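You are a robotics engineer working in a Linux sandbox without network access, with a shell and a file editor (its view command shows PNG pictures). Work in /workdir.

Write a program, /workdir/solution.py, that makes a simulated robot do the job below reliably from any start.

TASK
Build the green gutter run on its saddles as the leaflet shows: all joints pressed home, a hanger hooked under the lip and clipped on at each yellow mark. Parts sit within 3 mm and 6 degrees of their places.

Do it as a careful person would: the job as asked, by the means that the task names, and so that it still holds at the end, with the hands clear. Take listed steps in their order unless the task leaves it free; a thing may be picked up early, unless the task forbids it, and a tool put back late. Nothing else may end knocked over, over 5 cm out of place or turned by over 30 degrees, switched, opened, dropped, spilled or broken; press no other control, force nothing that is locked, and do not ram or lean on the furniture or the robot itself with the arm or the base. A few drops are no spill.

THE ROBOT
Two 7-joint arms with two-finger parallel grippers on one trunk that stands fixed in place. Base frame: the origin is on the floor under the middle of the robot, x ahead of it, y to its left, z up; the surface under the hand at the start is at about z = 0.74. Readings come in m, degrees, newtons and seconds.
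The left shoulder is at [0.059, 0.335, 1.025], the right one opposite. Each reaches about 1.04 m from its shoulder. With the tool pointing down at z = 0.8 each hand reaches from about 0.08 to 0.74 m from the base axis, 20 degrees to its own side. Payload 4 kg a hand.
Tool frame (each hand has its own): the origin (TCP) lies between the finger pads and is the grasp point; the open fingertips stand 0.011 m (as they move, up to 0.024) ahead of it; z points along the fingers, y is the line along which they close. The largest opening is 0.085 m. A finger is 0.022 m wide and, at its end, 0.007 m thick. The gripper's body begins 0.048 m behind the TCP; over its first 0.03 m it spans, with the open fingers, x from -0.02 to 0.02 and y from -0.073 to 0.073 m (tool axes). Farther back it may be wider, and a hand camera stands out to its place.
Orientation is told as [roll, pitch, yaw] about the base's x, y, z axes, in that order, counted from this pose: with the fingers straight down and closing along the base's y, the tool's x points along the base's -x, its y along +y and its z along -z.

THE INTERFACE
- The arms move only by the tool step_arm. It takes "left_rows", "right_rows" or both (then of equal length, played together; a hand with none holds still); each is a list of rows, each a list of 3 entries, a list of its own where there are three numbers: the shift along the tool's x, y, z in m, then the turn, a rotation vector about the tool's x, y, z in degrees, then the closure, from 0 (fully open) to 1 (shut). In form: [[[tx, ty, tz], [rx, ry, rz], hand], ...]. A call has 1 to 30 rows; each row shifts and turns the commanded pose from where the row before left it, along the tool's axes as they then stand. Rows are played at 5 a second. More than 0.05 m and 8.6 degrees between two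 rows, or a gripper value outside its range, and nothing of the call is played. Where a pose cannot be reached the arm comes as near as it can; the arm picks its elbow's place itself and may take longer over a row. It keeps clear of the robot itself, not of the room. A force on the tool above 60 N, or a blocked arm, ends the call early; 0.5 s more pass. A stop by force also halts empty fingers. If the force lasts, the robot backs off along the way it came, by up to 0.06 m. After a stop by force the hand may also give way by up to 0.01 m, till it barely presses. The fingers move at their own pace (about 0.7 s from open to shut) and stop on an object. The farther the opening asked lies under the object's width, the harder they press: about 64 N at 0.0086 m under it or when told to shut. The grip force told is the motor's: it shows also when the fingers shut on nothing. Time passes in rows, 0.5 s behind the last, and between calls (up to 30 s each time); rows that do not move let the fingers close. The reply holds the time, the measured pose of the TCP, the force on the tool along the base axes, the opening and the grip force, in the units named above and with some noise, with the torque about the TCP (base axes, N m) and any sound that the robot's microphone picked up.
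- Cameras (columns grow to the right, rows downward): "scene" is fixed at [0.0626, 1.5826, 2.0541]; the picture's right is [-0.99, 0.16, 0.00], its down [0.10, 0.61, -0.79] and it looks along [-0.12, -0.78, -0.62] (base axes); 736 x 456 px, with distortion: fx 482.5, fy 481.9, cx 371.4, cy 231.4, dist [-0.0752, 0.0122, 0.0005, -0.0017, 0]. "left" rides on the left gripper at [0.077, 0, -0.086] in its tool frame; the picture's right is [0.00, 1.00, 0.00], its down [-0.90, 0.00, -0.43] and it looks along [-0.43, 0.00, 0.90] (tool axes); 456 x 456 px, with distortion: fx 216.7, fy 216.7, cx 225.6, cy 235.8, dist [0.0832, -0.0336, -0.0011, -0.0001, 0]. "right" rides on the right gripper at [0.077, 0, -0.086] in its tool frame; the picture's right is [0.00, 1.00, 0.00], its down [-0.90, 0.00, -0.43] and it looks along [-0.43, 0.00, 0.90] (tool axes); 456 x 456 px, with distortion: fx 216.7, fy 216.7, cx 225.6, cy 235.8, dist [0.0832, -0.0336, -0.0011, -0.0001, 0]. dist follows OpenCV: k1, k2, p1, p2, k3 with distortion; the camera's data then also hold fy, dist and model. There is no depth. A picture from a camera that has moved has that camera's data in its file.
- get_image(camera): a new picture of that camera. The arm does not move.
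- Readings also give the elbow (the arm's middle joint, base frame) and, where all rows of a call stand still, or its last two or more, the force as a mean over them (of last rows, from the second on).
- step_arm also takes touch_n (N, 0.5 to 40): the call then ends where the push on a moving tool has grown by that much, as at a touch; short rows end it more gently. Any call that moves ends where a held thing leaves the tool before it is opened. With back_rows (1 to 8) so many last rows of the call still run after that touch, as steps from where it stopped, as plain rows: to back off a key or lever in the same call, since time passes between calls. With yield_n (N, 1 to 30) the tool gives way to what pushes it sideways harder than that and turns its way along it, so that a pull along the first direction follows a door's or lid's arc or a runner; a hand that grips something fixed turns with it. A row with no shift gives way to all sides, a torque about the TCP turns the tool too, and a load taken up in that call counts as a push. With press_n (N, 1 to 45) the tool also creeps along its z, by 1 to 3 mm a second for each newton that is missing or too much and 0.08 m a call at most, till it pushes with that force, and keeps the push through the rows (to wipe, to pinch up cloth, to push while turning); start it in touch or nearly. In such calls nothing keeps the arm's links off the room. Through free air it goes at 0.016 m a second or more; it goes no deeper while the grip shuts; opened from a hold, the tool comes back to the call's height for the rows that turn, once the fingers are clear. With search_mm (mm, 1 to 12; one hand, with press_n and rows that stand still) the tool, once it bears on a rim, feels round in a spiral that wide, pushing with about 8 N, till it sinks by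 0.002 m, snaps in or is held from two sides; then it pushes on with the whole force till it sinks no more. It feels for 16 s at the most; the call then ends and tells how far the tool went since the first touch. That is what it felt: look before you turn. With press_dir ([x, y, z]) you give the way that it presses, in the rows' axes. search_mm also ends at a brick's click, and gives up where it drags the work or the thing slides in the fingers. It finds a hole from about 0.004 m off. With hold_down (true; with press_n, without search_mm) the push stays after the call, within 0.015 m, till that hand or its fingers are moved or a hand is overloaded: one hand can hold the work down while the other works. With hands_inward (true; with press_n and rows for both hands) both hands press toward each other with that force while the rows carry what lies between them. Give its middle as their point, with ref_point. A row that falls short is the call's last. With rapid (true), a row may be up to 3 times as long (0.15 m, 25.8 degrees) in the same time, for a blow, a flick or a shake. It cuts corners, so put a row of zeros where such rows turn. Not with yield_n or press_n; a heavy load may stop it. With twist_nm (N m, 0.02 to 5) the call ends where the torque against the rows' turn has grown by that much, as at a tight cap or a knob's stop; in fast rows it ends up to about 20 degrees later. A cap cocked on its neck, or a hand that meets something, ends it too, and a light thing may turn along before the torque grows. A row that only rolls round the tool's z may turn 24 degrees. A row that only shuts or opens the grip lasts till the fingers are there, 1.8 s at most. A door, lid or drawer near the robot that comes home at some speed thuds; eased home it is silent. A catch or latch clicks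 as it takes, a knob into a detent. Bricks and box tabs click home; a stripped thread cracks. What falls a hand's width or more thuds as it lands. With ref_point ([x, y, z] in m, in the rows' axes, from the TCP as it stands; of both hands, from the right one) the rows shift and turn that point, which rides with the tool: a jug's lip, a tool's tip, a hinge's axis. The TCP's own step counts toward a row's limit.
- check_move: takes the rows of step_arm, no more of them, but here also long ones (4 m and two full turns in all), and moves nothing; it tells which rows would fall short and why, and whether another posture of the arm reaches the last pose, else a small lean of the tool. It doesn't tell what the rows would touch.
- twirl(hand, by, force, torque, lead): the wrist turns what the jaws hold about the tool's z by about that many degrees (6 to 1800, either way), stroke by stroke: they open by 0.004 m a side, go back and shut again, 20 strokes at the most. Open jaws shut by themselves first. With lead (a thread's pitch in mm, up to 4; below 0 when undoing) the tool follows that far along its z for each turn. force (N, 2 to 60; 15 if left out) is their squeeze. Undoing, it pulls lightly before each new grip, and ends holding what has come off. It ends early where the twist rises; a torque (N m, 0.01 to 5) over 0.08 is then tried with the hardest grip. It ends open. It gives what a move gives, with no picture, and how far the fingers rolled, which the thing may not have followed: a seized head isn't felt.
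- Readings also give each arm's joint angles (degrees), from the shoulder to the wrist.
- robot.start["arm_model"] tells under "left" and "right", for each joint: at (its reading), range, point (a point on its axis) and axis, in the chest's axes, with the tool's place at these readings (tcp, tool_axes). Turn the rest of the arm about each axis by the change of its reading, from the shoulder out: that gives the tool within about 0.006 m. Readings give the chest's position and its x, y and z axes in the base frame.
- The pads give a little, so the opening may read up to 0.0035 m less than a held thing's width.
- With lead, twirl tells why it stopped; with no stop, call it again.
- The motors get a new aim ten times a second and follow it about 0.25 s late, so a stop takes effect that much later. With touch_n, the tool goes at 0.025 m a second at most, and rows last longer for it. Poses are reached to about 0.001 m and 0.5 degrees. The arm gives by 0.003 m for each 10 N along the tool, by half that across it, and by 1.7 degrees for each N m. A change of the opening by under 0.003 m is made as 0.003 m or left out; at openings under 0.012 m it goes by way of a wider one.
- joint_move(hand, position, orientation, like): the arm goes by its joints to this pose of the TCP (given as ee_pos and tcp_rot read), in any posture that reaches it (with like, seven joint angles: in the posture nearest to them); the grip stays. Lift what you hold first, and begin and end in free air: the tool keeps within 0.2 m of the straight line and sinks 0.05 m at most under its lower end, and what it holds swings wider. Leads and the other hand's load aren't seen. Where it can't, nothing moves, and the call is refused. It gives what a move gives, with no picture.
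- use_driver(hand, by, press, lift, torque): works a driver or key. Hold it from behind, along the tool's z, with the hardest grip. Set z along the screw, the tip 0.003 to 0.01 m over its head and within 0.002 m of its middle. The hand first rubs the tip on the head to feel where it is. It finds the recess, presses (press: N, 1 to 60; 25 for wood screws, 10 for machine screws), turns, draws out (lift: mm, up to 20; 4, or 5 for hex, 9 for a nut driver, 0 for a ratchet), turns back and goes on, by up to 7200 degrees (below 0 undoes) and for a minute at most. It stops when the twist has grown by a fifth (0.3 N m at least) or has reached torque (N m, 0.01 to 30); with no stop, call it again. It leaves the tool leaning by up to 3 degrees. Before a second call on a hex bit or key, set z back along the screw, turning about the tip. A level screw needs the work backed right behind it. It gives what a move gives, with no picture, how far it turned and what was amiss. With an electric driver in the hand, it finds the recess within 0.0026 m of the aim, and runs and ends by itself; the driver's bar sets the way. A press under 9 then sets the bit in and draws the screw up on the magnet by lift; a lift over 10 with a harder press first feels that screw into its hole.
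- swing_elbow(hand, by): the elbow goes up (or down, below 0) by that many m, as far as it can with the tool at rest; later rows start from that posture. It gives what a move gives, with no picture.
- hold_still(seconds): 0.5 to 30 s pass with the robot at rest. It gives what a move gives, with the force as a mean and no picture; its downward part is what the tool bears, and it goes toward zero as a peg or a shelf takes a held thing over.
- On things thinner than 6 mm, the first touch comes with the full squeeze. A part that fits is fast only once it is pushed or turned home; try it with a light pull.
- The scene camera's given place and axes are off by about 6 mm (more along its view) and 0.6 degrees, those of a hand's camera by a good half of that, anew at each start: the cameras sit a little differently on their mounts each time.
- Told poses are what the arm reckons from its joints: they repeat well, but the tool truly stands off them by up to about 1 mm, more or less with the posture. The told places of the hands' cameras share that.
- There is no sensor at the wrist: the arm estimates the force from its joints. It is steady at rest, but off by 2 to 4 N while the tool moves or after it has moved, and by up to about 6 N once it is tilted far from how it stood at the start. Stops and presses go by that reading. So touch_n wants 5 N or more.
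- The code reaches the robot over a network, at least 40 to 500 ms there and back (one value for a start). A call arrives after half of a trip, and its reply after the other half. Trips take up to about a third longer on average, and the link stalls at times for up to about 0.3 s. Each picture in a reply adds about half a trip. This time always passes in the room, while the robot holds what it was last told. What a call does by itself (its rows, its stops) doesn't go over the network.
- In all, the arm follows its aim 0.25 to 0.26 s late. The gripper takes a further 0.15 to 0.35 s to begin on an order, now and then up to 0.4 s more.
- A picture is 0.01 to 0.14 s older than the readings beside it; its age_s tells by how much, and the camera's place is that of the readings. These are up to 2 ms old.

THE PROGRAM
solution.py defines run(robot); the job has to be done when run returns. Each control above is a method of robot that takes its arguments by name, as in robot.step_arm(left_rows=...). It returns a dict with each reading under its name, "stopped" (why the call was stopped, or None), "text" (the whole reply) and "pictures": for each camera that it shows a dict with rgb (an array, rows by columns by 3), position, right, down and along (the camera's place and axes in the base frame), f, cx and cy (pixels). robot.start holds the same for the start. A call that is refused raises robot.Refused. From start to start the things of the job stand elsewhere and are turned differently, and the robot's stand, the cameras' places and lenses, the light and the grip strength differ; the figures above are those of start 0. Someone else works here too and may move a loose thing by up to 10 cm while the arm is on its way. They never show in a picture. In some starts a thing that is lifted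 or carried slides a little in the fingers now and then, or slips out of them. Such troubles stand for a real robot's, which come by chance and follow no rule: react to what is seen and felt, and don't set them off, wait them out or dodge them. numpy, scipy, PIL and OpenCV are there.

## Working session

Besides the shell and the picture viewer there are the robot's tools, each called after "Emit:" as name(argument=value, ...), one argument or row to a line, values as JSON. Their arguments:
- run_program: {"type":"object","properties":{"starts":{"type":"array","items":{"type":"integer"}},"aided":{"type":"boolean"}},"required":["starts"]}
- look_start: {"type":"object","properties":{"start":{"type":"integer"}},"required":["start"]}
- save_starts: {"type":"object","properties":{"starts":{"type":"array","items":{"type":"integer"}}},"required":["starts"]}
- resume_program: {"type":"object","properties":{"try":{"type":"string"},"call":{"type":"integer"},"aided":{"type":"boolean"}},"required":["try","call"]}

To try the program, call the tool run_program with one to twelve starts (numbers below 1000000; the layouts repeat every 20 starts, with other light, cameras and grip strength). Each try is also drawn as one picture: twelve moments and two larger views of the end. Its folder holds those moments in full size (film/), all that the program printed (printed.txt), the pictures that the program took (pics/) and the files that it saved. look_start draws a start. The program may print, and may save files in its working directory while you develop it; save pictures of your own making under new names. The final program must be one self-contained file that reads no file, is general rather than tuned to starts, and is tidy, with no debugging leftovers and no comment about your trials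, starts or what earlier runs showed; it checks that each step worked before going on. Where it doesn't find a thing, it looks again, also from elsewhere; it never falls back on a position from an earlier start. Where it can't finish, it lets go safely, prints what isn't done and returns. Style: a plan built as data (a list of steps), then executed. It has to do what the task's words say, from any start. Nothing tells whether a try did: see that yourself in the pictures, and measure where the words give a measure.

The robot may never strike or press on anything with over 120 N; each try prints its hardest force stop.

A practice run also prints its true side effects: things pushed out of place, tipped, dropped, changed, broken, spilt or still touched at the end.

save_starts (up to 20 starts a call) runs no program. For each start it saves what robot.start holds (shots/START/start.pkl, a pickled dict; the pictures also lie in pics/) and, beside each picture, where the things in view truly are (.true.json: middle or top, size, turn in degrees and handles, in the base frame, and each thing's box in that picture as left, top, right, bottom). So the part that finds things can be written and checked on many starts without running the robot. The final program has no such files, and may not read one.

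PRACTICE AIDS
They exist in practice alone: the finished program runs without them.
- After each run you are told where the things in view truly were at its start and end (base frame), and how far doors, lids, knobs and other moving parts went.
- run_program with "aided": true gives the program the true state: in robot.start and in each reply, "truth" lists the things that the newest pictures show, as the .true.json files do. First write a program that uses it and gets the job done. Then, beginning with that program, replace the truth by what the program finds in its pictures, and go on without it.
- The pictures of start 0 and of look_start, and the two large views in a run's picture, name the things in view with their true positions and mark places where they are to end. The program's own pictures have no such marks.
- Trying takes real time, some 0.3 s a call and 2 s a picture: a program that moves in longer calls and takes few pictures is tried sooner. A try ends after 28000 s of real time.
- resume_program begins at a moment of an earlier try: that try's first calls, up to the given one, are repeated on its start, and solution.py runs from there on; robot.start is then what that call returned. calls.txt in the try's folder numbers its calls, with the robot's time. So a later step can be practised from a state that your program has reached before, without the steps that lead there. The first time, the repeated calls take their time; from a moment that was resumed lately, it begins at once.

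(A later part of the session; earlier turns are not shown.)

```bash
cd /workdir && cat src/g_parts.py src/h_bench.py
```

```text
# ---------------------------------------------------------------- the parts and their grips

SEEN = 0.3  # the share of a thing's edges that must agree with a picture
FOUND = 0.36  # the same, where nothing else tells that it is there


@dataclass(eq=False)
class Grip:
    tool: np.ndarray  # the tool's pose in the part's frame
    opening: float  # on the way in
    shut: float = 0.0  # what is asked of the jaws to hold it
    width: float = 2.0  # what they then read

    @cache
    def weakness(self, shape):
        """A cost that grows as the pads cover less of a part, and as the part's weight pulls farther from them."""
        x, y, z = apply(inv(self.tool), shape.cloud).T
        tip = fingertip(self.width)
        covered = (np.abs(x) < 11) & (z < tip) & (z > tip - 38) & (np.abs(np.abs(y) - self.width / 2) < 3)
        lever = np.linalg.norm(apply(inv(self.tool), shape.middle)[[0, 2]])
        return 400 / max(covered.sum(), 1) + lever / 4


def leaning(lean, yaw=180):
    """Fingers down, with the wrist leaned toward the front of the gutter."""
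    return turn("y", -lean) @ down(yaw)


def wall_grips(ys):
    return [Grip(at(62.5, y, 70) @ turn("x", lean) @ down(270), 18) for lean in (0, 15, -15, 30, -30) for y in ys]


def cap_grips(cap):
    """Holds on the plate of a cap that is on the run, in the long gutter's frame."""
    inward = np.sign(cap.shape.middle[1])
    return [Grip(cap.seat @ at(15, inward, z) @ leaning(lean), 20) for z in (78, 84) for lean in (0, 10, 20)]


def pinches(*spots):
    """Grips from all round each spot, which is given as its place, the axis along which the fingers close, and its width."""
    across = {"x": turn("z", 90), "y": np.eye(4), "z": turn("x", 90)}
    return [Grip(at(*place) @ across[axis] @ turn("y", angle) @ turn("z", side) @ at(z=-ahead),
                 min(width + 15, OPEN), width - 4 if width > 30 else 0, width)
            for ahead in (2, 10, 17, 23, 28) for place, axis, width in spots for angle in range(0, 360, 15) for side in (0, 180)]


@dataclass(eq=False)
class Part(Thing):
    name: str
    shape: Shape
    seat: np.ndarray  # its place in the long gutter's frame
    grips: list  # those with which it is put on the run, the best first
    pinches: list  # those with which it can be turned over or moved aside
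    rests: list  # how it may be laid down, the best first, each with the tilt from which it falls into that
    slot: np.ndarray = None  # a cap's place in the board's frame: it stands only there
    T: np.ndarray = None  # unknown until it is found
    last_seen: np.ndarray = None

    def lose(self):
        self.last_seen, self.T = self.middle, None

    def twins(self, step):
        """The poses that are the same as the one it has: a round part's spins, in these steps."""
        return [self.T @ turn("z", spin) for spin in range(0, 360, step if self.shape.is_round else 360)]


def kit():
    """The parts that are to be put on the long gutter."""
    upright, on_back, on_ends = np.eye(4), turn("z", 90) @ turn("y", 90), (turn("x", 90), turn("x", -90))
    joiner = Part("joiner", joiner_shape(), at(y=-161), [Grip(at(-65.3, -13.5, 92.5) @ down(270), 18)],
                  pinches(((66, 0, 70), "x", 2), *(((66, y, 45), "x", 2) for y in (-14, 14)), *(((22, y, -3), "z", 2) for y in (-14, 14)),
                          ((60, 0, 45), "y", 59), ((22, 0, 3), "y", 59), ((-40, 0, 40), "y", 59)),
                  [(upright, 25), (on_back, 25), *((end, 15) for end in on_ends)])
    short = Part("short gutter", gutter_shape(SHORT), at(y=-257), wall_grips((0, -30, 30)),
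                 pinches(*(((62.5, y, 70), "x", 2) for y in (0, -60, 60)), *(((62.5, y, 45), "x", 2) for y in (-78, 78)),
                         *(((22, y, 0), "z", 2) for y in (-78, 78))),
                 [(upright, 30), (on_back, 30), *((end, 5) for end in on_ends)])
    hangers = [Part("hanger", hanger_shape(), None,
                    [Grip(at(x, 0, 29) @ leaning(lean), opening, width=22)
                     for opening in (40, 32) for x in (5, 12, -2) for lean in (15, 10, 20, 25, 30, 5)],
                    pinches(((15, 0, 18), "y", 22), ((-35, 0, 10), "y", 22), ((50, 0, 15), "y", 22),
                            *(((60, y, 20), "x", 5) for y in (-5, 5)), *(((-60, y, 15), "x", 5) for y in (-5, 5)),
                            *(((-25, y, 2), "z", 2) for y in (-4, 4))),
                    [(upright, 20), *((side, 30) for side in on_ends)]) for _ in range(3)]
    outlet = Part("outlet", outlet_shape(), at(*HOLE, -27.5),
                  [Grip(at(z=41) @ leaning(lean), 72, 50, 57) for lean in (10, 0, 20)],
                  pinches(((0, 0, 30), "y", 57), ((0, 0, 12), "y", 46), ((0, 12, 16.5), "z", 33)), [(upright, 30), (on_back, 30)])
    strainer = Part("strainer", strainer_shape(), at(*HOLE, -15.5),
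                    [Grip(at(z=58) @ leaning(lean), 72, 53, 55) for lean in (10, 0, 20)],
                    pinches(((0, 0, 40), "y", 55), ((0, 0, 38), "z", 75)), [(upright, 10), (on_back, 50)])
    caps = [Part(name, cap_shape(-out), at(y=seat), [Grip(at(17, -out, 68) @ leaning(0), 20)],
                 pinches(*(((66, -9 * out, z), "x", 2) for z in (45, 70)), ((15, -out, 70), "y", 2), ((-66, -7 * out, 75), "z", 26)),
                 [(upright, 0), (turn("x", -90 * out), 75)], at(2, slot, -31.8))
            for name, out, seat, slot in (("left cap", 1, 162.2, 274), ("right cap", -1, -354, -473))]
    return [joiner, short, *hangers, outlet, strainer, *caps]


def spun_like(T, other):
    """A round part's pose, spun about its axis to face the same way as the other pose."""
    x = inv(T)[:3, :3] @ other[:3, 0]
    return T @ turn("z", np.degrees(np.arctan2(x[1], x[0])))


# ---------------------------------------------------------------- looking and moving

# Places looked at first, for each hand: a spot on the board, the tool's lean about x and y, and its yaw.
SURVEY = [(((-90, 220), (0, 0, 90)), ((-90, -200), (0, 0, 90))),
          (((-110, 220), (0, -12, 180)), ((-110, -200), (0, 15, 180))),
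          (((-70, 300), (0, 0, 270)), ((-90, -200), (25, 0, 270))),
          (((-110, 40), (20, 0, 270)), ((-90, -400), (0, 0, 270))),
          (((-110, 40), (0, 12, 180)), ((-110, -400), (0, -12, 180))),
          (((-110, 40), (-25, 0, 90)), ((-90, -400), (-25, 0, 90)))]


class Bench:
    """What is known of the things on the board, and the ways to look at them and to move among them."""

    def __init__(self, robot):
        self.rig = Rig(robot)
        self.left, self.right = self.rig.arms
        self.board, self.long = Thing("board", board_shape()), Thing("long gutter", gutter_shape(LONG, HOLE))
        self.parts, self.run = kit(), [self.long]  # run: all that is joined together
        self.home = None  # the long gutter's place in the board's frame
        self.marks = []  # where along the run the hangers go
        self.posted = []  # hands that stand at the run to back it
        self.misses = []  # tool poses at which a grip has failed

    @property
    def things(self):
        return [thing for thing in (self.board, self.long, *self.parts) if thing.T is not None]

    @property
    def level(self):
        return self.board.T[2, 3] + BOARD_TOP

    def without(self, *things):
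        return [thing for thing in self.things if thing not in things]

    def named(self, name):
        return next(part for part in self.parts if part.name == name)

    # ---- moving

    def way(self, arm, goal, sag=0):
        """Up, across and down to a tool pose, no higher than the things under the way call for."""
        margin = 6 if arm.load else 16
        relief, points = Relief(self.without(arm.load), margin), arm.bulk
        a, b, ways = stance(arm.aim), stance(goal), []
        for corners in ([], [np.r_[a[0], b[1:]]], [np.r_[b[0], a[1:]]]):
            stances, height = [a, *corners, b], max(a[2], b[2])
            for p, q in zip(stances, stances[1:]):
                for s in np.linspace(p, q, int(np.linalg.norm((q - p) * (1, 1, 0, 2, 2, 2)) / 6) + 2):
                    height = max(height, s[2] + margin + sag - relief.room(apply(from_stance(s), points)))
            ways.append((height + 8 * len(corners), [from_stance(np.r_[s[:2], height, s[3:]]) for s in stances]))
        poses = [arm.aim, *min(ways, key=lambda entry: entry[0])[1], goal]
        return [T for last, T in zip(poses, poses[1:]) if max(apart(last, T)) > 0.5] or [goal]

    def travel(self, arm, goal, sag=0):
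        """Takes a hand to a tool pose in free air, after the other hand has made room.

        sag is how much lower than believed its load may hang."""
        other = arm.other
        if not other.load and other not in self.posted and arm.sign * (goal[1, 3] - other.T[1, 3]) < 300:
            self.park(other)
        for afresh in (arm.twisted and not arm.load, True):
            if afresh:
                arm.go(at(z=max(0, self.level + 310 - arm.T[2, 3])) @ arm.aim)
                self.unwind(arm)
            try:
                arm.go(*self.way(arm, goal, sag), speed=150 if arm.load else 220)
            finally:
                arm.aim, arm.trail = arm.T, []
            if apart(arm.T, goal)[0] < 8 and apart(arm.T, goal)[1] < 4:
                return
            if afresh or "out of reach" not in self.rig.now["text"]:
                break
        raise Trouble(f"the {arm.side} hand does not reach its place")

    def unwind(self, arm):
        """Brings an arm to the posture in which its wrist can turn the tool freely both ways."""
        for x, y, z, lean in ((0.55, 0.22, 1.1, 15), (0.45, 0.3, 1.08, 0), (0.5, 0.35, 1.15, 0), (0.55, 0.4, 1.05, 10)):
            try:
                self.rig.call("joint_move", hand=arm.side, position=[x, arm.sign * y, z], orientation=[0, -lean, 180],
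                              like=[0, 15, 0, 85, 0, 80, 0])
            except self.rig.robot.Refused:
                continue
            arm.aim, arm.trail = arm.T, []
            return
        raise Trouble(f"the {arm.side} arm finds no way to its working posture")

    def park(self, arm):
        x, y, z = self.board.T[:3, 3]
        arm.go(*self.way(arm, at(430, y - 100 + arm.sign * 450, z + 250) @ down(180)), speed=220)
        arm.aim, arm.trail = arm.T, []

    def raise_hands(self):
        self.posted = []
        self.rig.go({arm: [at(z=max(0, self.level + 175 - arm.T[2, 3])) @ arm.aim] for arm in self.rig.arms}, speed=150)
        for arm in self.rig.arms:
            arm.aim, arm.trail = arm.T, []

    def withdraw(self, arm, by=70):
        arm.aim = arm.T
        arm.go(arm.aim @ at(z=-by), speed=100)
        arm.trail = []

    # ---- looking

    def viewpoint(self, arm, spot, lean_and_yaw, distance=265):
        """A tool pose, as near as can be to this lean, from which the camera has a spot in the middle of its clear field."""
        relief = Relief(self.things, 20)
        changes = [(x, y, far) for x in range(-30, 31, 10) for y in range(-30, 31, 10) for far in range(0, 150, 15)]
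        for x, y, far in sorted(changes, key=lambda change: np.hypot(*change[:2]) + change[2] / 5):
            T = from_stance(np.r_[spot, vec(x, y, 0) + lean_and_yaw]) @ at(*(-EYE - (distance + far) * vec(-0.15, 0, 0.99)))
            if arm.reaches(T) and relief.room(apply(T, hand_shape(85).cloud)) > 15:
                return T
        raise Trouble(f"the {arm.side} hand cannot look there")

    def find_board(self):
        views = list(self.rig.first_views)
        for arm in self.rig.arms:
            self.unwind(arm)
        for shift in (0, 170, -170):
            self.rig.go({arm: [at(500, arm.sign * 220 + shift, 1120) @ leaning(28)] for arm in self.rig.arms})
            views += [self.rig.look(arm) for arm in self.rig.arms]
            if Search(views, [], vec(250, -550, 780), vec(900, 650, 890), 5).find([self.long, self.board], 788) > SEEN:
                return
        raise Trouble("the long gutter is not in sight")

    def survey(self):
        self.find_board()
        views = {arm: [] for arm in self.rig.arms}
        for stations in SURVEY:
            self.rig.go({arm: [self.viewpoint(arm, apply(self.board.T, (*spot, BOARD_TOP)), attitude, 280)]
                         for arm, (spot, attitude) in zip(views, stations)}, pause=2)
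            for arm in views:
                views[arm].append(self.rig.look(arm))
        for arm in views:
            arm.trail = []
        self.take_stock(views)

    def take_stock(self, views):
        """Calibrates the cameras and finds everything, from each hand's views."""
        xs, ys = np.meshgrid(*(np.arange(low + 6, high - 6) for low, high in (BOARD_X, BOARD_Y)), indexing="ij")
        grid = apply(self.board.T, np.stack([xs, ys, np.full_like(xs, BOARD_TOP)], -1))
        for arm in views:
            arm.camera.wood = np.median([view.wood_tone() for view in views[arm]], axis=0)
        level = np.mean([calibrate(arm.camera, views[arm], grid, self.level) for arm in views])
        views = sum(views.values(), [])
        heading = np.degrees(np.arctan2(self.board.T[1, 0], self.board.T[0, 0]))
        self.board.T = self.long.T = at(*self.board.T[:2, 3], level - BOARD_TOP) @ turn("z", heading)
        fit([self.long, self.board], views, [], vec(5, 5, 0.01, 0.001, 0.001, 2))
        fit([self.board], views, self.things, vec(2, 2, 0.01, 0.001, 0.001, 0.5))
        if self.track_run(views) < SEEN:
            raise Trouble("the long gutter is not where it seemed to be")
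        self.home = inv(self.board.T) @ self.long.T
        for cap in (part for part in self.parts if part.slot is not None):
            cap.T = self.board.T @ cap.slot
            if fit([cap], views, self.things, vec(4, 2, 1, 3, 1, 2)) < SEEN:
                cap.T = None
        search = self.search(views, self.things)
        for part in self.parts:
            if part.T is None:
                if search.find([part], self.level) > FOUND:
                    search.strike_out(part)
                else:
                    part.T = None
        self.marks = yellow_marks(self.long, views, self.without(self.long))

    def search(self, views, known, middle=None):
        if middle is None:
            points = apply(self.board.T, self.board.shape.cloud)
            return Search(views, known, points.min(axis=0) - (30, 30, 0), points.max(axis=0) + (30, 30, 60))
        return Search(views, known, np.r_[middle[:2] - 190, self.level - 15], np.r_[middle[:2] + 190, self.level + 160])

    def place_run(self, T):
        self.long.T = T
        for part in self.run[1:]:
            part.T = T @ part.seat

    def track_run(self, views, slack=vec(1.5, 2.5, 0.01, 0.001, 0.001, 0.3)):
        """Corrects where the run lies, by its green parts."""
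        before, green = self.long.T, [thing for thing in self.run if GREEN in thing.shape.stuff]
        agree = fit(green, views, self.things, slack, before @ at(20, -80, 0))
        self.place_run(self.long.T if agree > SEEN else before)
        return agree

    def inspect(self):
        """Looks along the whole run, and finds it and the board anew: the run may have slid, or rolled onto a saddle's cheek."""
        views = []
        for ys, attitude in (((150, -200), (0, -25, 180)), ((60, -340), (0, 0, 180))):
            self.rig.go({arm: self.way(arm, self.viewpoint(arm, apply(self.board.T, (0, y, 0)), attitude, 290))
                         for arm, y in zip(self.rig.arms, ys)})
            views += [self.rig.look(arm) for arm in self.rig.arms]
        for arm in self.rig.arms:
            arm.trail = []
        fit([self.board], views, self.things, vec(4, 6, 0.01, 0.001, 0.001, 1), reaches=(9, 5, 3, 2))
        home, tried = self.board.T @ self.home, []
        y = (inv(home) @ self.long.T)[1, 3]
        flat, free = vec(4, 6, 0.01, 0.001, 0.001, 1), vec(5, 6, 3, 1, 5, 1.5)
        for start, slack in (*((at(y=y + by), flat) for by in (0, -15, -30, -45, 15)),
                             (at(6, y, 3) @ turn("y", -6), free), (at(-6, y, 3) @ turn("y", 6), free)):
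            self.place_run(home @ start)
            agree = self.track_run(views, slack)
            if slack is flat or apart(home, self.long.T)[1] > 3:
                tried.append((agree, self.long.T))
            if agree > 0.5 and slack is flat:
                break
        agree, T = max(tried, key=lambda entry: entry[0])
        self.place_run(T)
        if agree < SEEN:
            raise Trouble("the run is not seen on its saddles")
        return views

    def sight(self, arm):
        """Looks at what a hand holds, which may have slid in the fingers, and at the run."""
        view, part, before = self.rig.look(arm), arm.load, arm.load.T
        if arm.likeness.follow(view, part, arm.T) < 0.45:
            part.T = before
            if not part.shape.is_round:  # a round part centres itself in its hole
                raise Trouble(f"the {part.name} is not seen in the hand")
        arm.held = inv(arm.T) @ part.T
        self.track_run([view])

    def sight_across(self, arm):
        """Lets the other hand look at a held cap, which the hand's own camera sees only edge on."""
        cap, other = arm.load, arm.other
        other.jaws(OPEN)
        self.travel(other, self.viewpoint(other, cap.middle, (38 * arm.sign, 0, 180), 290))
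        views, before = [self.rig.look(other)], cap.T
        self.track_run(views)
        starts = [[at(z=-slide) @ before] for slide in (0, 8, 16, 24, 32)]
        if best_fit([cap], starts, views, self.things, vec(3, 0.2, 4, 0.2, 4, 0.2), 0.6, reaches=(9, 5, 3, 2)) < SEEN:
            cap.T = before
            raise Trouble(f"the {cap.name} is not seen in the hand")
        arm.held = inv(arm.T) @ cap.T

    def seek(self, part):
        """Looks for a part around where it was, then all over the board."""
        places = [] if part.last_seen is None else [part.last_seen]
        places += [apply(self.board.T, (-70, y, 0)) for y in (250, 30, -200, -420)]
        for place in places:
            arm = self.left if place[1] > 0 else self.right
            arm.jaws(OPEN)
            views = []
            for attitude in ((-10, 0, 270), (0, -25, 180), (0, 10, 180), (10, 0, 90)):
                self.travel(arm, self.viewpoint(arm, np.r_[place[:2], self.level], attitude, 300))
                views.append(self.rig.look(arm))
            self.track_run(views)
            search = self.search(views, self.things, place)
            tried = [(search.find([part], self.level) + 0.05, part.T)]
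            if tried[0][0] < 0.6:
                tried.append((search.find([part]), part.T))
            agree, part.T = max(tried, key=lambda entry: entry[0])
            if agree > FOUND and all(np.linalg.norm(part.middle - other.middle) > 12 for other in self.without(part)
                                     if other.name == part.name):
                return
            part.T = None
        raise Trouble(f"the {part.name} is not in sight")
```

```bash
cd /workdir && cat src/i_hands.py src/e_search.py; cat dev/hooks.py; cat dev/mkres.sh
```

```text
# ---------------------------------------------------------------- taking, carrying and laying down

STEEPEST = 60  # the most that a hand leans to turn a part over


class Handling(Bench):

    @property
    def loose(self):
        return [part for part in self.parts if part not in self.run]

    def fits(self, room, T, grip, closed=None):
        """Whether the hand has room to come in along its fingers to a tool pose, and to shut there."""
        for width, back in (closed or grip.width, 0), *((grip.opening, back) for back in (0, 15, 30, 50, 75, 110, 160)):
            points = apply(T @ at(z=-back), hand_shape(round(width)).cloud)
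            if points[:, 2].min() < self.level - 10 or room.touches(points, 2.5 if closed else 3):
                return False
        return apply(inv(self.board.T), points)[:, 0].max() < 200

    def shun(self, T):
        """A cost that keeps a grip that has failed from being tried again at once."""
        return 40 * sum(far < 10 and angle < 20 for far, angle in (apart(T, miss) for miss in self.misses))

    def choose(self, parts, arms, places):
        """A part, hand and grip with room to take the part and reach to bring it to these places on the run."""
        options = []
        for part in parts:
            for rank, grip in enumerate(part.grips):
                for twin in part.twins(15):
                    T = twin @ grip.tool
                    poses = [T, T @ at(z=-50), *(self.long.T @ place @ grip.tool for place in places)]
                    cost = rank + sum(apart(T, poses[-1])) / 30 + self.shun(T)
                    options += [(cost + max(map(arm.stretch, poses)) / 30, part, twin, arm, grip)
                                for arm in arms if lean_of(T) < 50 and all(map(arm.reaches, poses))]
        rooms = {part: Room(self.without(part)) for part in parts}
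        for _, part, twin, arm, grip in sorted(options, key=lambda option: option[0]):
            if self.fits(rooms[part], twin @ grip.tool, grip):
                part.T = twin
                return part, arm, grip
        return None

    def above(self, T):
        """The tool pose, back along the fingers, at which the open hand is over everything."""
        relief, points = Relief(self.things, 8), hand_shape(85).cloud
        poses = [T @ at(z=-back) for back in range(45, 250, 15)]
        return next((B for B in poses if relief.room(apply(B, points)) > 12), poses[-1])

    def look_again(self, part, arm, grip):
        """Brings the hand over a part for a last look. Returns False if the part is no longer where it was."""
        arm.jaws(OPEN)
        normal = part.T[:3, 1] * -np.sign(part.shape.middle[1])
        if part.slot is not None and abs(normal[2]) < 0.5:  # from above, a standing cap is seen only edge on
            self.travel(arm, self.viewpoint(arm, part.middle, (-30 * normal[1], 30 * normal[0], 180), 190))
        else:
            self.travel(arm, self.above(part.T @ grip.tool))
        before = part.T
        if fit([part], [self.rig.look(arm)], self.things, vec(4, 4, 0.1, 0.3, 0.3, 4), reaches=(9, 5, 3, 2)) < SEEN:
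            part.T = before
            self.misses.append(part.T @ grip.tool)
            part.lose()
            return False
        if part.shape.is_round:
            part.T = spun_like(part.T, before)
        return part.shape.gap(before, part.T) < 5

    def pick(self, part, arm, grip):
        """Grips a part. Returns False if it is no longer where it was."""
        if not self.look_again(part, arm, grip):
            return False
        T = part.T @ grip.tool
        if apart(arm.T, T)[1] > 8:
            self.travel(arm, self.above(T))
        arm.jaws(grip.opening)
        arm.settle(T @ at(z=-42), speed=80)
        self.grasp(part, arm, grip, T, blocked=arm.go(T, touch_n=14, may_stop=True))
        self.lift_off(arm)
        return True

    def grasp(self, part, arm, grip, T, blocked=None):
        """Shuts the fingers on a part, with the tool at this pose, and checks by their opening that they have it."""
        if not blocked:
            arm.jaws(grip.shut)
        if blocked or abs(arm.width - grip.width) > 3.5 or arm.width < 0.8:
            arm.jaws(grip.opening)
            self.misses.append(T)
            part.lose()
            raise Trouble(f"the fingers missed the {part.name}")
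        off = unscrew(inv(arm.T) @ T) * (1, 0, 1, 0, 1, 0)  # the pads centre the part and turn it square to them
        arm.load, arm.grip, arm.held, arm.likeness = part, grip, screw(off) @ inv(grip.tool), None
        part.T, arm.trail = arm.T @ arm.held, []

    def draw_out(self, arm):
        """Slides a part that has just been gripped out from under whatever overhangs it."""
        others = self.without(arm.load) if arm.load.slot is None else self.without(arm.load, self.board)
        room, points = Room(others), apply(arm.T, arm.bulk[::2])

        def scrape(shift):
            path = np.r_[np.linspace((0, 0, 7), (*shift, 7), 4), np.linspace((*shift, 7), (*shift, 140), 20)]
            return sum(room.touches(points + step, 5) for step in path) + np.linalg.norm(shift) / 5

        if scrape((0, 0)) > 2:
            shifts = [far * vec(np.cos(a), np.sin(a)) for far in (0, 8, 20, 45, 80) for a in np.arange(8 if far else 1) * np.pi / 4]
            arm.go(at(z=7) @ arm.aim, at(*min(shifts, key=scrape), 7) @ arm.aim, speed=40)

    def lift_off(self, arm):
        """Notes how a part that has just been gripped looks in the hand: before it can slide, unless it is hidden there."""

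        def in_view(lift):
            eye = apply(arm.T, EYE)
            rays = apply(arm.load.T, arm.load.shape.cloud[::5]) - eye
            return np.mean(cast(eye + (0, 0, lift), rays, self.without(arm.load))[1] < 0.95) < 0.15

        wanted = arm.load.slot is None  # a cap is looked at by the other hand
        if wanted and in_view(0):
            arm.likeness = Likeness(self.rig.look(arm), arm.load)
        self.draw_out(arm)
        if wanted and arm.likeness is None:
            arm.go(at(z=next(filter(in_view, range(0, 120, 10)), 120) + 10) @ arm.aim, speed=100)
            arm.likeness = Likeness(self.rig.look(arm), arm.load)
        arm.trail = []

    def take(self, parts, arms, places):
        """Takes one of these parts so that it can be brought to these places; returns the hand that has it."""
        for _ in range(10):
            for part in parts:
                if part.T is None:
                    self.seek(part)
            choice = self.choose(parts, arms, places)
            if choice is None:
                self.free_up(parts[0])
            elif self.pick(*choice):
                return choice[1]
        raise Trouble(f"the {parts[0].name} cannot be taken")

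    def tool_for(self, arm, place):
        """The tool pose that has the held part at this place in the long gutter's frame."""
        return self.long.T @ place @ inv(arm.held)

    def bring(self, arm, place):
        """Carries the held part to a place by the run, and sets it there by sight."""
        self.travel(arm, self.tool_for(arm, place))
        self.aim_at(arm, place)

    def aim_at(self, arm, place):
        for _ in range(3):
            self.sight(arm)
            off = arm.load.shape.gap(arm.load.T, self.long.T @ place)
            arm.aim = arm.T
            arm.settle(self.tool_for(arm, place), speed=30, spin=10)
            if off < 3:
                break
        arm.tare()

    def let_go(self, arm, opening=None):
        arm.load = None
        arm.jaws(opening or arm.grip.opening)

    # ---- laying down and turning over

    def free_spots(self, part):
        """The roomiest places on the board's front strip."""
        points = np.concatenate([apply(inv(self.board.T) @ thing.T, thing.shape.cloud) for thing in self.without(part)])
        spots = np.array([(x, y) for x in (-165, -150, -180) for y in range(-480, 290, 15)], float)
        room = cKDTree(points[points[:, 2] > BOARD_TOP + 3, :2]).query(spots)[0].clip(None, 90)
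        far = np.abs(spots - (-165, apply(inv(self.board.T), part.middle)[1])) @ (0.7, 0.04)
        chosen = []
        for spot in spots[np.argsort(far - room)]:
            if len(chosen) < 7 and all(np.linalg.norm(spot - other) > 40 for other in chosen):
                chosen.append(spot)
        return chosen

    def restings(self, part, tool):
        """The ways to hold a part so that it falls into one of its rests when let go, each as a cost and an orientation.

        tool is the tool's pose in the part's frame. The orientation is None for a cap's slot."""
        for rank, (rest, basin) in enumerate(part.rests):
            lean, axis = lean_of(rest @ tool), unit(np.cross((0, 0, -1), (rest @ tool)[:3, 2]))
            for tilt in {max(lean - most, 0) for most in (45, STEEPEST)}:
                for heading in (0, 30, -30, 60, -60, 90, -90, 135, -135, 180) if tilt <= basin else ():
                    cost = 150 * rank + 1.5 * tilt + (lean - tilt) / 2 + abs(heading) / 5
                    if part.slot is None or rank:
                        yield cost, turn("z", heading) @ screw(np.r_[0, 0, 0, -np.radians(tilt) * axis]) @ rest
                    elif heading == 0:
                        yield cost, None

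    def landing(self, part, arm, grip, orientation, spots, room):
        """The tool pose with which a hand can lay a part down in this orientation, if there is one."""
        if orientation is None:
            places = [self.board.T @ part.slot]
        else:
            middle, low = apply(orientation, part.shape.middle), apply(orientation, part.shape.cloud)[:, 2].min()
            places = [self.board.T @ at(*(spot - middle[:2]), BOARD_TOP - low) @ orientation for spot in spots]
        for place in places:
            T, points = place @ grip.tool, apply(place, part.shape.cloud[::3])
            if (arm.reaches(T) and arm.reaches(T @ at(z=-70)) and arm.reaches(at(z=60) @ T)
                    and (orientation is None or not room.touches(points + (0, 0, 13), 12)) and self.fits(room, T, grip)):
                return T
        return None

    def set_down(self, arm, T):
        """Lowers the held part till the board bears it, feeling for the gap of a slot, and lets go."""
        part = arm.load
        self.travel(arm, at(z=55) @ T, sag=35)
        arm.go(at(z=-2) @ T, touch_n=7, may_stop=True)
        if part.slot is not None and arm.T[2, 3] > T[2, 3] + 9:
            arm.feel_for_gap()
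        arm.go(arm.T, speed=20)
        self.let_go(arm)
        part.lose()
        self.withdraw(arm, 90)

    def put_down(self, arm):
        """Lays down what a hand holds, as well as its grip allows."""
        part, spots, room = arm.load, self.free_spots(arm.load), Room(self.without(arm.load))
        grip = Grip(inv(arm.held), arm.grip.opening, arm.grip.shut, arm.grip.width)
        as_held = inv(self.board.T) @ pose(rotation=part.T[:3, :3])
        for _, orientation in [*sorted(self.restings(part, grip.tool), key=lambda entry: entry[0]), (0, as_held)]:
            T = self.landing(part, arm, grip, orientation, spots, room)
            if T is not None:
                return self.set_down(arm, T)
        return self.set_down(arm, at(z=-Relief(self.without(part)).room(apply(arm.T, arm.bulk))) @ arm.T)

    def relay(self, part):
        """Takes a part any way it can be taken and lays it down in a better way. Returns False if there is none."""
        room, whole_room, spots = Room(self.without(part)), Room(self.things), self.free_spots(part)
        options = [(cost + lean_of(T) / 2 + grip.weakness(part.shape) + self.shun(T), twin, grip, orientation)
                   for twin in part.twins(45) for grip in part.pinches for T in [twin @ grip.tool]
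                   if lean_of(T) <= STEEPEST and grip.weakness(part.shape) < 90
                   for cost, orientation in self.restings(part, grip.tool)]
        free = {}
        for _, twin, grip, orientation in sorted(options, key=lambda option: option[0]):
            T, key = twin @ grip.tool, (id(twin), grip)
            for arm in sorted(self.rig.arms, key=lambda arm: -arm.sign * T[1, 3]):
                if not (arm.reaches(T) and arm.reaches(T @ at(z=-70))):
                    continue
                if key not in free:
                    free[key] = self.fits(whole_room, T, grip, grip.width + 8)
                landing = self.landing(part, arm, grip, orientation, spots, room) if free[key] else None
                if landing is not None and arm.can_pass(at(z=120) @ T, T, at(z=60) @ T, at(z=60) @ landing, landing):
                    part.T = twin
                    if self.pick(part, arm, grip):
                        self.set_down(arm, landing @ inv(grip.tool) @ inv(arm.held))
                    return True
        return False

    def free_up(self, part):
        """Lays a part so that it can be taken, or else moves a neighbour out of the way."""
        room = Room([part])
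        near = [other for other in self.loose if other is part or other.T is not None and other.slot is None
                and room.touches(apply(other.T, other.shape.cloud), 70)]
        for other in sorted(near, key=lambda other: np.linalg.norm(other.middle - part.middle)):
            if self.relay(other):
                if other.T is None:
                    self.seek(other)
                return
        raise Trouble(f"there is no way to take the {part.name}")

# ---------------------------------------------------------------- searching

KINDS = ((WIRE,), (GREEN,), (GREY,), (METAL, WIRE, WHITE), (BLACK, HAND))  # stuffs that look alike
KIND = np.array([next((k for k, kind in enumerate(KINDS) if stuff in kind), -1) for stuff in range(len(TONE))])


class Search:
    """A box of cells, each with how much the views agree that it holds each kind of stuff.

    What the known things hide or account for is left out."""

    def __init__(self, views, known, low, high, cell=3.5):
        self.views, self.known, self.low, self.cell = views, list(known), low, cell
        cells = np.stack(np.meshgrid(*(np.arange(a, b, cell) for a, b in zip(low, high)), indexing="ij"), -1)
        total, count = np.zeros((*cells.shape[:3], len(KINDS)), np.float32), np.zeros(cells.shape[:3], np.float32)
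        for view in views:
            eye, (rows, columns) = view.T[:3, 3], view.rgb.shape[:2]
            rays = unit(view.rays(np.stack(np.meshgrid(np.arange(1, columns, 3), np.arange(1, rows, 3)), -1)))
            stuff, depth, _ = (a.reshape((rows + 1) // 3, -1) for a in cast(eye, 100 * rays, [*known, *view.near]))
            odds = (1 + np.sum(((view.tones[:, :, None] - TONE) / SPREAD) ** 2, axis=-1) / 5) ** -4 / SPREAD.prod(axis=1)
            like = np.stack([odds[..., kind].sum(axis=-1) / odds.sum(axis=-1) for kind in KINDS], -1)
            like[..., KIND[WIRE]] = (view.mesh / 0.07 - 0.35).clip(0, 1)
            told = cv2.dilate(np.float32(np.dstack([np.isin(stuff, kind) for kind in KINDS])), np.ones((3, 3)))
< truncated lines 282-305 >
...mean(axis=1))
            return np.concatenate(out)

        n = 150000 if upright else 600000
        odds = field[np.bincount(kinds[:, 1]).argmax()].clip(0).ravel().astype(float) ** 2 + 1e-12
        spots = np.column_stack(np.unravel_index(rng.choice(len(odds), n, p=odds / odds.sum()), field.shape[1:]))
        turns = Rot.from_euler("z", rng.uniform(0, 7, (n, 1))) if upright else Rot.from_quat(rng.normal(size=(n, 4)))
        places = self.low + (spots - 1) * self.cell - turns.apply(cloud[rng.integers(len(cloud), size=n)])
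        if upright:
            places[:, 2] = level + shape.middle[2] - shape.cloud[:, 2].min()
        best = np.argsort(-scores(turns, places, 80))[:300]
        turns, places, parent = turns[best], places[best], np.repeat(np.arange(300), 16)
        for size in (10, 7, 5, 4, 3, 2, 1.5, 1):
            tries = rng.normal(size=(len(parent), 6)) * size * ((1, 1, 0, 0, 0, 0.015) if upright else (1, 1, 1, 0.03, 0.03, 0.03))
            tries[::16] = 0
            turns, places = Rot.from_rotvec(tries[:, 3:]) * turns[parent], places[parent] + tries[:, :3]
            score = scores(turns, places, 400).reshape(300, 16)
            best = score.argmax(axis=1) + 16 * np.arange(300)
            turns, places, score = turns[best], places[best], score.max(axis=1)
        found = []
        for k in np.argsort(-score):
            T = pose(places[k], turns[k].as_matrix()) @ at(*-shape.middle)
            for guess in (T, T @ at(*shape.middle) @ turn("z", 180) @ at(*-shape.middle)):
                if len(found) < count and all(shape.gap(guess, other) > 15 for other in found):
                    found.append(guess)
        return found

    def find(self, things, level=None):
        """Puts the first thing, and the others at the same pose, where they agree best with the views."""
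        slack, reaches = (vec(12, 12, 12, 30, 30, 30), (15, 12)) if level is None else (vec(6, 6, 0.1, 0.5, 0.5, 8), ())
        starts = [[guess] * len(things) for guess in self.guesses(things[0].shape, level)]
        return best_fit(things, starts, self.views, self.known, slack, reaches=(*reaches, 9, 5, 3, 2), doubt=6)

    def strike_out(self, thing):
        """Takes a thing that has been found out of the search."""
        self.known.append(thing)
        cells = np.unique(((apply(thing.T, thing.shape.cloud) - self.low) / self.cell + 1.5).astype(int), axis=0)
        for step in np.ndindex(5, 5, 5):
            x, y, z = (cells + step - 2).clip(0, np.array(self.field.shape[1:]) - 1).T
            self.field[:, x, y, z] = self.field[:, x, y, z].clip(None, 0)



# ================= DEV HOOKS
import pickle,time,os,traceback
np.set_printoptions(suppress=True,precision=1,linewidth=200)
_log=open('log.txt','w',buffering=1)
J=open('joints.txt','w',buffering=1)
def log(*a): print(*a,file=_log)
class D: n=0; job=None; truth=None; pic=0; G=np.zeros(3); t0=time.time(); depth=0
_NAMES={'long gutter':'long','short gutter':'short','left cap':'left-hand','right cap':'right-hand'}
def _truth(t):
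    if not D.truth or t.name=='board': return ''
    c=[u for u in D.truth if _NAMES.get(t.name,t.name) in u['name']]
    if not c: return ''
    p=apply(t.T,t.shape.cloud); m=t.middle; u=min(c,key=lambda u:np.linalg.norm(np.array(u['centre'])*1000-m))
    return f"err{m-np.array(u['centre'])*1000} y{u.get('yaw')} t{u.get('tilt')}"
def _pose(t): return f"{t.name} {t.middle-D.G} {Rot.from_matrix(t.T[:3,:3]).as_euler('xyz',degrees=True)}"
_call=Rig.call
def call(self,control,**k):
    r=_call(self,control,**k); D.n+=1; l=self.now
    s=' '.join(x for x in l['text'].split('\n') if x.startswith('heard') or 'reach' in x)
    out=f"#{D.n} [{l['clock']:.0f}]"
    for a in self.arms:
        if f'{a.side}_rows' in k or k.get('hand')==a.side:
            st=stance(a.T); out+=f" {a.side[0].upper()}{st[:3]-D.G}{st[3:]} F{a.force.round().astype(int)} w{a.width:.1f} d{apart(a.T,a.aim)[0]:.1f}"
            J.write(f"{D.n} {a.side} {a.read('joint angles')} {a.read('elbow')*1000} {a.read('wrist_force')}\n")
    log(out,(r or '')[:90],s[:70]); return r
Rig.call=call
def look(self,arm):
    r=self.robot.get_image(camera=arm.side); D.n+=1; D.truth=r.get('truth'); pic=r['pictures'][arm.side]
    v=View(pic,arm.camera,[a.hand for a in self.arms]); v.n=D.n; j=D.job
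    pickle.dump(dict(pic={k:(cv2.imencode('.png',x)[1] if k=='rgb' else x) for k,x in pic.items()},side=arm.side,truth=D.truth,hands=[(a.T,a.width) for a in self.arms],error=arm.camera.error,wood=arm.camera.wood,
        things=[(t.name,t.T) for t in j.things],load=[j.things.index(a.load) if a.load in j.things else None for a in self.arms],run=[j.things.index(t) for t in j.run if t in j.things]),open(f'v{D.n:03d}.pkl','wb'))
    log(f"#{D.n} look {arm.side}"); return v
Rig.look=look
def _wrapfit(f,name):
    def g(things,*a,**k):
        D.depth+=1; before=things[0].T
        try: r=f(things,*a,**k)
        finally: D.depth-=1
        if not D.depth:
            t=things[0]; mv='' if before is None else f"moved{t.middle-apply(before,t.shape.middle)}"
            log(f"     {name} {r:.2f} n{getattr(fit0,'n',0) or getattr(globals()['fit'],'n',0)} {getattr(globals()['best_fit'],'all','') if name=='best' else ''} {_pose(t)} {mv} {_truth(t)}")
        return r
    return g
fit0=fit; fit=_wrapfit(fit,'fit'); best_fit=_wrapfit(best_fit,'best')
_init=Bench.__init__
def init(self,robot): D.job=self; _init(self,robot)
Bench.__init__=init
def _wrapstep(cls,name):
    f=getattr(cls,name)
    def g(self,*a,**k):
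        log(f"--- {name} {[getattr(x,'name',getattr(x,'side',x)) for x in a if not isinstance(x,(list,tuple,np.ndarray))]} real {time.time()-D.t0:.0f}")
        try: r=f(self,*a,**k)
        except Exception as e:
            log('!!!',name,type(e).__name__,e if isinstance(e,Trouble) else traceback.format_exc()); raise
        if name=='find_board': D.G=np.r_[np.round(self.long.T[:2,3]/10)*10,788]
        if name in('survey','read_marks'): log('marks',np.array(self.marks),'level',self.level,[a.camera.error for a in self.rig.arms])
        return r
    setattr(cls,name,g)
for _n in dir(Job):
    if _n.startswith('put_') or _n in STEPS_LOGGED: _wrapstep(Job,_n)

_follow=Likeness.follow
def follow(self,view,part,tool):
    r=_follow(self,view,part,tool); log(f"     follow {r:.2f} {Likeness.info[0]} {_pose(part)} {_truth(part)}"); return r
Likeness.follow=follow

# state for resumed runs
def _save(job,name):
    pickle.dump(dict(G=D.G,things=[t.T for t in (job.board,job.long,*job.parts)],seats=[p.seat for p in job.parts],run=[job.parts.index(p) for p in job.run[1:]],home=job.home,marks=job.marks,
        cams=[(a.camera.error,a.camera.wood) for a in job.rig.arms],closure=[a.closure for a in job.rig.arms],aims=[a.aim for a in job.rig.arms]),open(name,'wb'))
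def _load(job,name):
    d=pickle.load(open(name,'rb')); D.G=d['G']
    for t,T in zip((job.board,job.long,*job.parts),d['things']): t.T=T
    for p,s in zip(job.parts,d['seats']): p.seat=s
    job.run+=[job.parts[i] for i in d['run']]; job.home=d['home']; job.marks=d['marks']
    for a,c,cl,aim in zip(job.rig.arms,d['cams'],d['closure'],d['aims']): a.camera.error,a.camera.wood=c; a.closure=cl; a.aim=aim
_carry=Step.carry_out
def carry_out(self,job):
    if job.home is not None: _save(job,f's{D.n:03d}.pkl')
    log(f'=== {self.what} (state {D.n})'); return _carry(self,job)
Step.carry_out=carry_out
_can=Arm.can_pass
def can_pass(self,*way):
    r=_can(self,*way); D.n+=1; log(f'#{D.n} can_pass',self.side,r,stance(way[1])-np.r_[D.G,0,0,0],stance(way[-1])-np.r_[D.G,0,0,0]); return r
Arm.can_pass=can_pass
#!/bin/bash
# mkres.sh RUN_startS STATE [nsteps] [extra.py] : build a solution that resumes at that state
cat > /tmp/res.py <<E
def run(robot):
    job=Job(robot); _load(job,'/workdir/runs/$1/s$(printf %03d $2).pkl'); D.n=$2
    steps=plan()
    steps[0].finished=True
    if len(job.marks)==3: steps[3].finished=True
    todo=[s for s in steps if not s.done(job)][:${3:-20}]
    if 'prepare' in globals(): todo=prepare(job,todo) or todo
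    execute(job,todo)
E
[ -n "$4" ] && cat $4 >> /tmp/res.py
cd /workdir; ./build.sh /tmp/res.py
```

```bash
cd /workdir && ls runs | tail -12; ls runs/066*/ runs/066*/pics; cat runs/066*/printed.txt | head; sed -n 40,60p runs/063_start200/calls.txt | cut -c1-220; cat dev/lib.py | head -60
```

```text
062_start10
062_start11
062_start13
062_start19
062_start9
063_start200
063_start201
063_start202
063_start207
064_start200
065_start200
066_start200
runs/066_start200/:
calls.txt
film
film.png
pics
printed.txt
solution.py

runs/066_start200/pics:
072_right.json
072_right.png
075_right.json
075_right.png
-1 -1 [1.5, -0.5, -0.2] [-0.15, 0.12, -0.11] 91.0 [-0.2, -0.9, -89.8] [(0.833, 0), (0.831, 90)] 0
-2 -1.2 [0.6, -0.5, 2.2] [0.02, 0.1, -0.03] 90.9 [-0.1, -0.9, -89.9] [(0.833, 0), (0.831, 90)] 0
a joint has come apart
40 124.9 s step_arm
41 126.4 s step_arm
42 127.8 s step_arm
43 129.3 s step_arm
44 130.7 s step_arm
45 132.2 s step_arm
46 133.6 s step_arm
47 134.8 s step_arm
48 136.3 s step_arm
49 137.6 s step_arm
50 138.8 s step_arm
51 140.7 s step_arm
52 143.7 s step_arm
53 144.7 s step_arm
54 145.8 s step_arm
55 147.2 s step_arm
56 148.9 s step_arm
57 150.5 s step_arm
58 152.0 s step_arm
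59 153.4 s step_arm
60 157.9 s step_arm
import glob,pickle,time,sys,os
os.chdir('/workdir')
for _f in sorted(glob.glob('/workdir/src/[a-y]_*.py')): exec(compile(open(_f).read(),_f,'exec'),globals())
np.set_printoptions(suppress=True,precision=2,linewidth=170)
def truth(T,name): return [t for t in T if name in t['name']]
def tile(ims,cols,out='/workdir/pics/m.png'):
    h=max(i.shape[0] for i in ims);w=max(i.shape[1] for i in ims);rows=(len(ims)+cols-1)//cols
    M=np.zeros((h*rows,w*cols,3),np.uint8)
    for k,i in enumerate(ims): M[k//cols*h:k//cols*h+i.shape[0],k%cols*w:k%cols*w+i.shape[1]]=i
    cv2.imwrite(out,M)
import functools
hand_shape=functools.lru_cache(None)(hand_shape)
def shapes(): return dict(long=gutter_shape(LONG,HOLE),short=gutter_shape(SHORT),joiner=joiner_shape(),lcap=cap_shape(-1),rcap=cap_shape(1),hanger=hanger_shape(),outlet=outlet_shape(),strainer=strainer_shape(),board=board_shape())
def true_things(T,S):
    out=[]
    for t in T:
        n=t['name']; c=np.array(t['centre'])*1000; yaw=t.get('yaw',0)
        if 'long' in n: out.append(Thing('long',S['long'],pose(c)@turn('z',yaw+90)@at(0,0,-45)))
        elif 'short' in n: out.append(Thing('short',S['short'],pose(c)@turn('z',yaw)@at(0,0,-45)))
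        elif 'joiner' in n: out.append(Thing('joiner',S['joiner'],pose(c)@turn('z',yaw)@at(0,0,-43)))
        elif 'left-hand' in n: out.append(Thing('lcap',S['lcap'],pose(c)@at(0,7,-43)))
        elif 'right-hand' in n: out.append(Thing('rcap',S['rcap'],pose(c)@at(0,-7,-43)))
        elif 'hanger' in n: out.append(Thing('hanger',S['hanger'],pose(c)@turn('z',yaw+90)@at(0,0,-21)))
        elif 'outlet' in n: out.append(Thing('outlet',S['outlet'],pose(c)@at(0,0,-16.5)))
        elif 'strainer' in n: out.append(Thing('strainer',S['strainer'],pose(c)@at(0,0,-37.5)))
    return out
def handthings(hands): return [Thing('hand',hand_shape(round(w)),pose(p,R)) for p,R,w in hands]
def load_survey(f,S):
    d=pickle.load(open(f,'rb')); G=d['G']; cf=f.replace('.pkl','_cal.pkl')
    cams=pickle.load(open(cf,'rb')) if os.path.exists(cf) else {}
    views=[]; out={}
    for side in ('left','right'):
        cam=Camera(); vs=[View(v['pic'],cam,handthings(v['hands'])) for v in d['views'] if v['side']==side]
        if side in cams: cam.error,z=cams[side]
        else:
            xs,ys=np.meshgrid(np.arange(-245,105.),np.arange(-545,345.),indexing='ij'); grid=np.stack([xs+G[0],ys+G[1],0*xs],-1)
            z=calibrate(cam,vs[1:],grid,752.)
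        out[side]=(cam.error,z); cam.level=z
        for i,v in enumerate(vs): v.side=side; v.tag=f'{side[0]}{i}'
        views+=vs
    pickle.dump(out,open(cf,'wb'))
    T=list(d['start'])
    for v in d['views']:
        for t in v['truth'] or []:
            if not any(t['name']==u['name'] and t['centre']==u['centre'] for u in T): T.append(t)
    th=true_things(T,S); th.append(Thing('board',S['board'],at(round(G[0]/10)*10,G[1],788)))
    return views,th,G
PAL=np.array([(60,140,200),(0,160,0),(130,110,110),(255,200,200),(255,0,255),(255,255,255),(0,0,0),(0,255,255),(0,0,160),(70,70,70)],np.uint8)
def render(view,things,step=1):
    u,v=np.meshgrid(np.arange(0,456,step),np.arange(0,456,step)); rays=view.rays(np.stack([u,v],-1))*100
    st=np.concatenate([cast(view.T[:3,3],r,things+view.near)[0] for r in np.array_split(rays,20)])
    return st.reshape(u.shape)
def overlay(view,things,s=2,box=None,match=False,only=None,gain=1.0,edges=()):
    x0,y0,x1,y1=box or (0,0,456,456)
    im=cv2.resize((255*(view.rgb[y0:y1,x0:x1,::-1]/255)**(1/gain)).astype(np.uint8),None,fx=s,fy=s,interpolation=cv2.INTER_CUBIC)
    def dot(uv,c,r=1):
        for p in uv: cv2.circle(im,tuple(np.round(((p-(x0,y0)+0.5)*s-0.5)*8).astype(int)),int(r*8),c,-1,cv2.LINE_AA,3)
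    for t in things:
        if only and t.name not in only: continue
        o=Outline(view,t,[x for x in things if x is not t])
```

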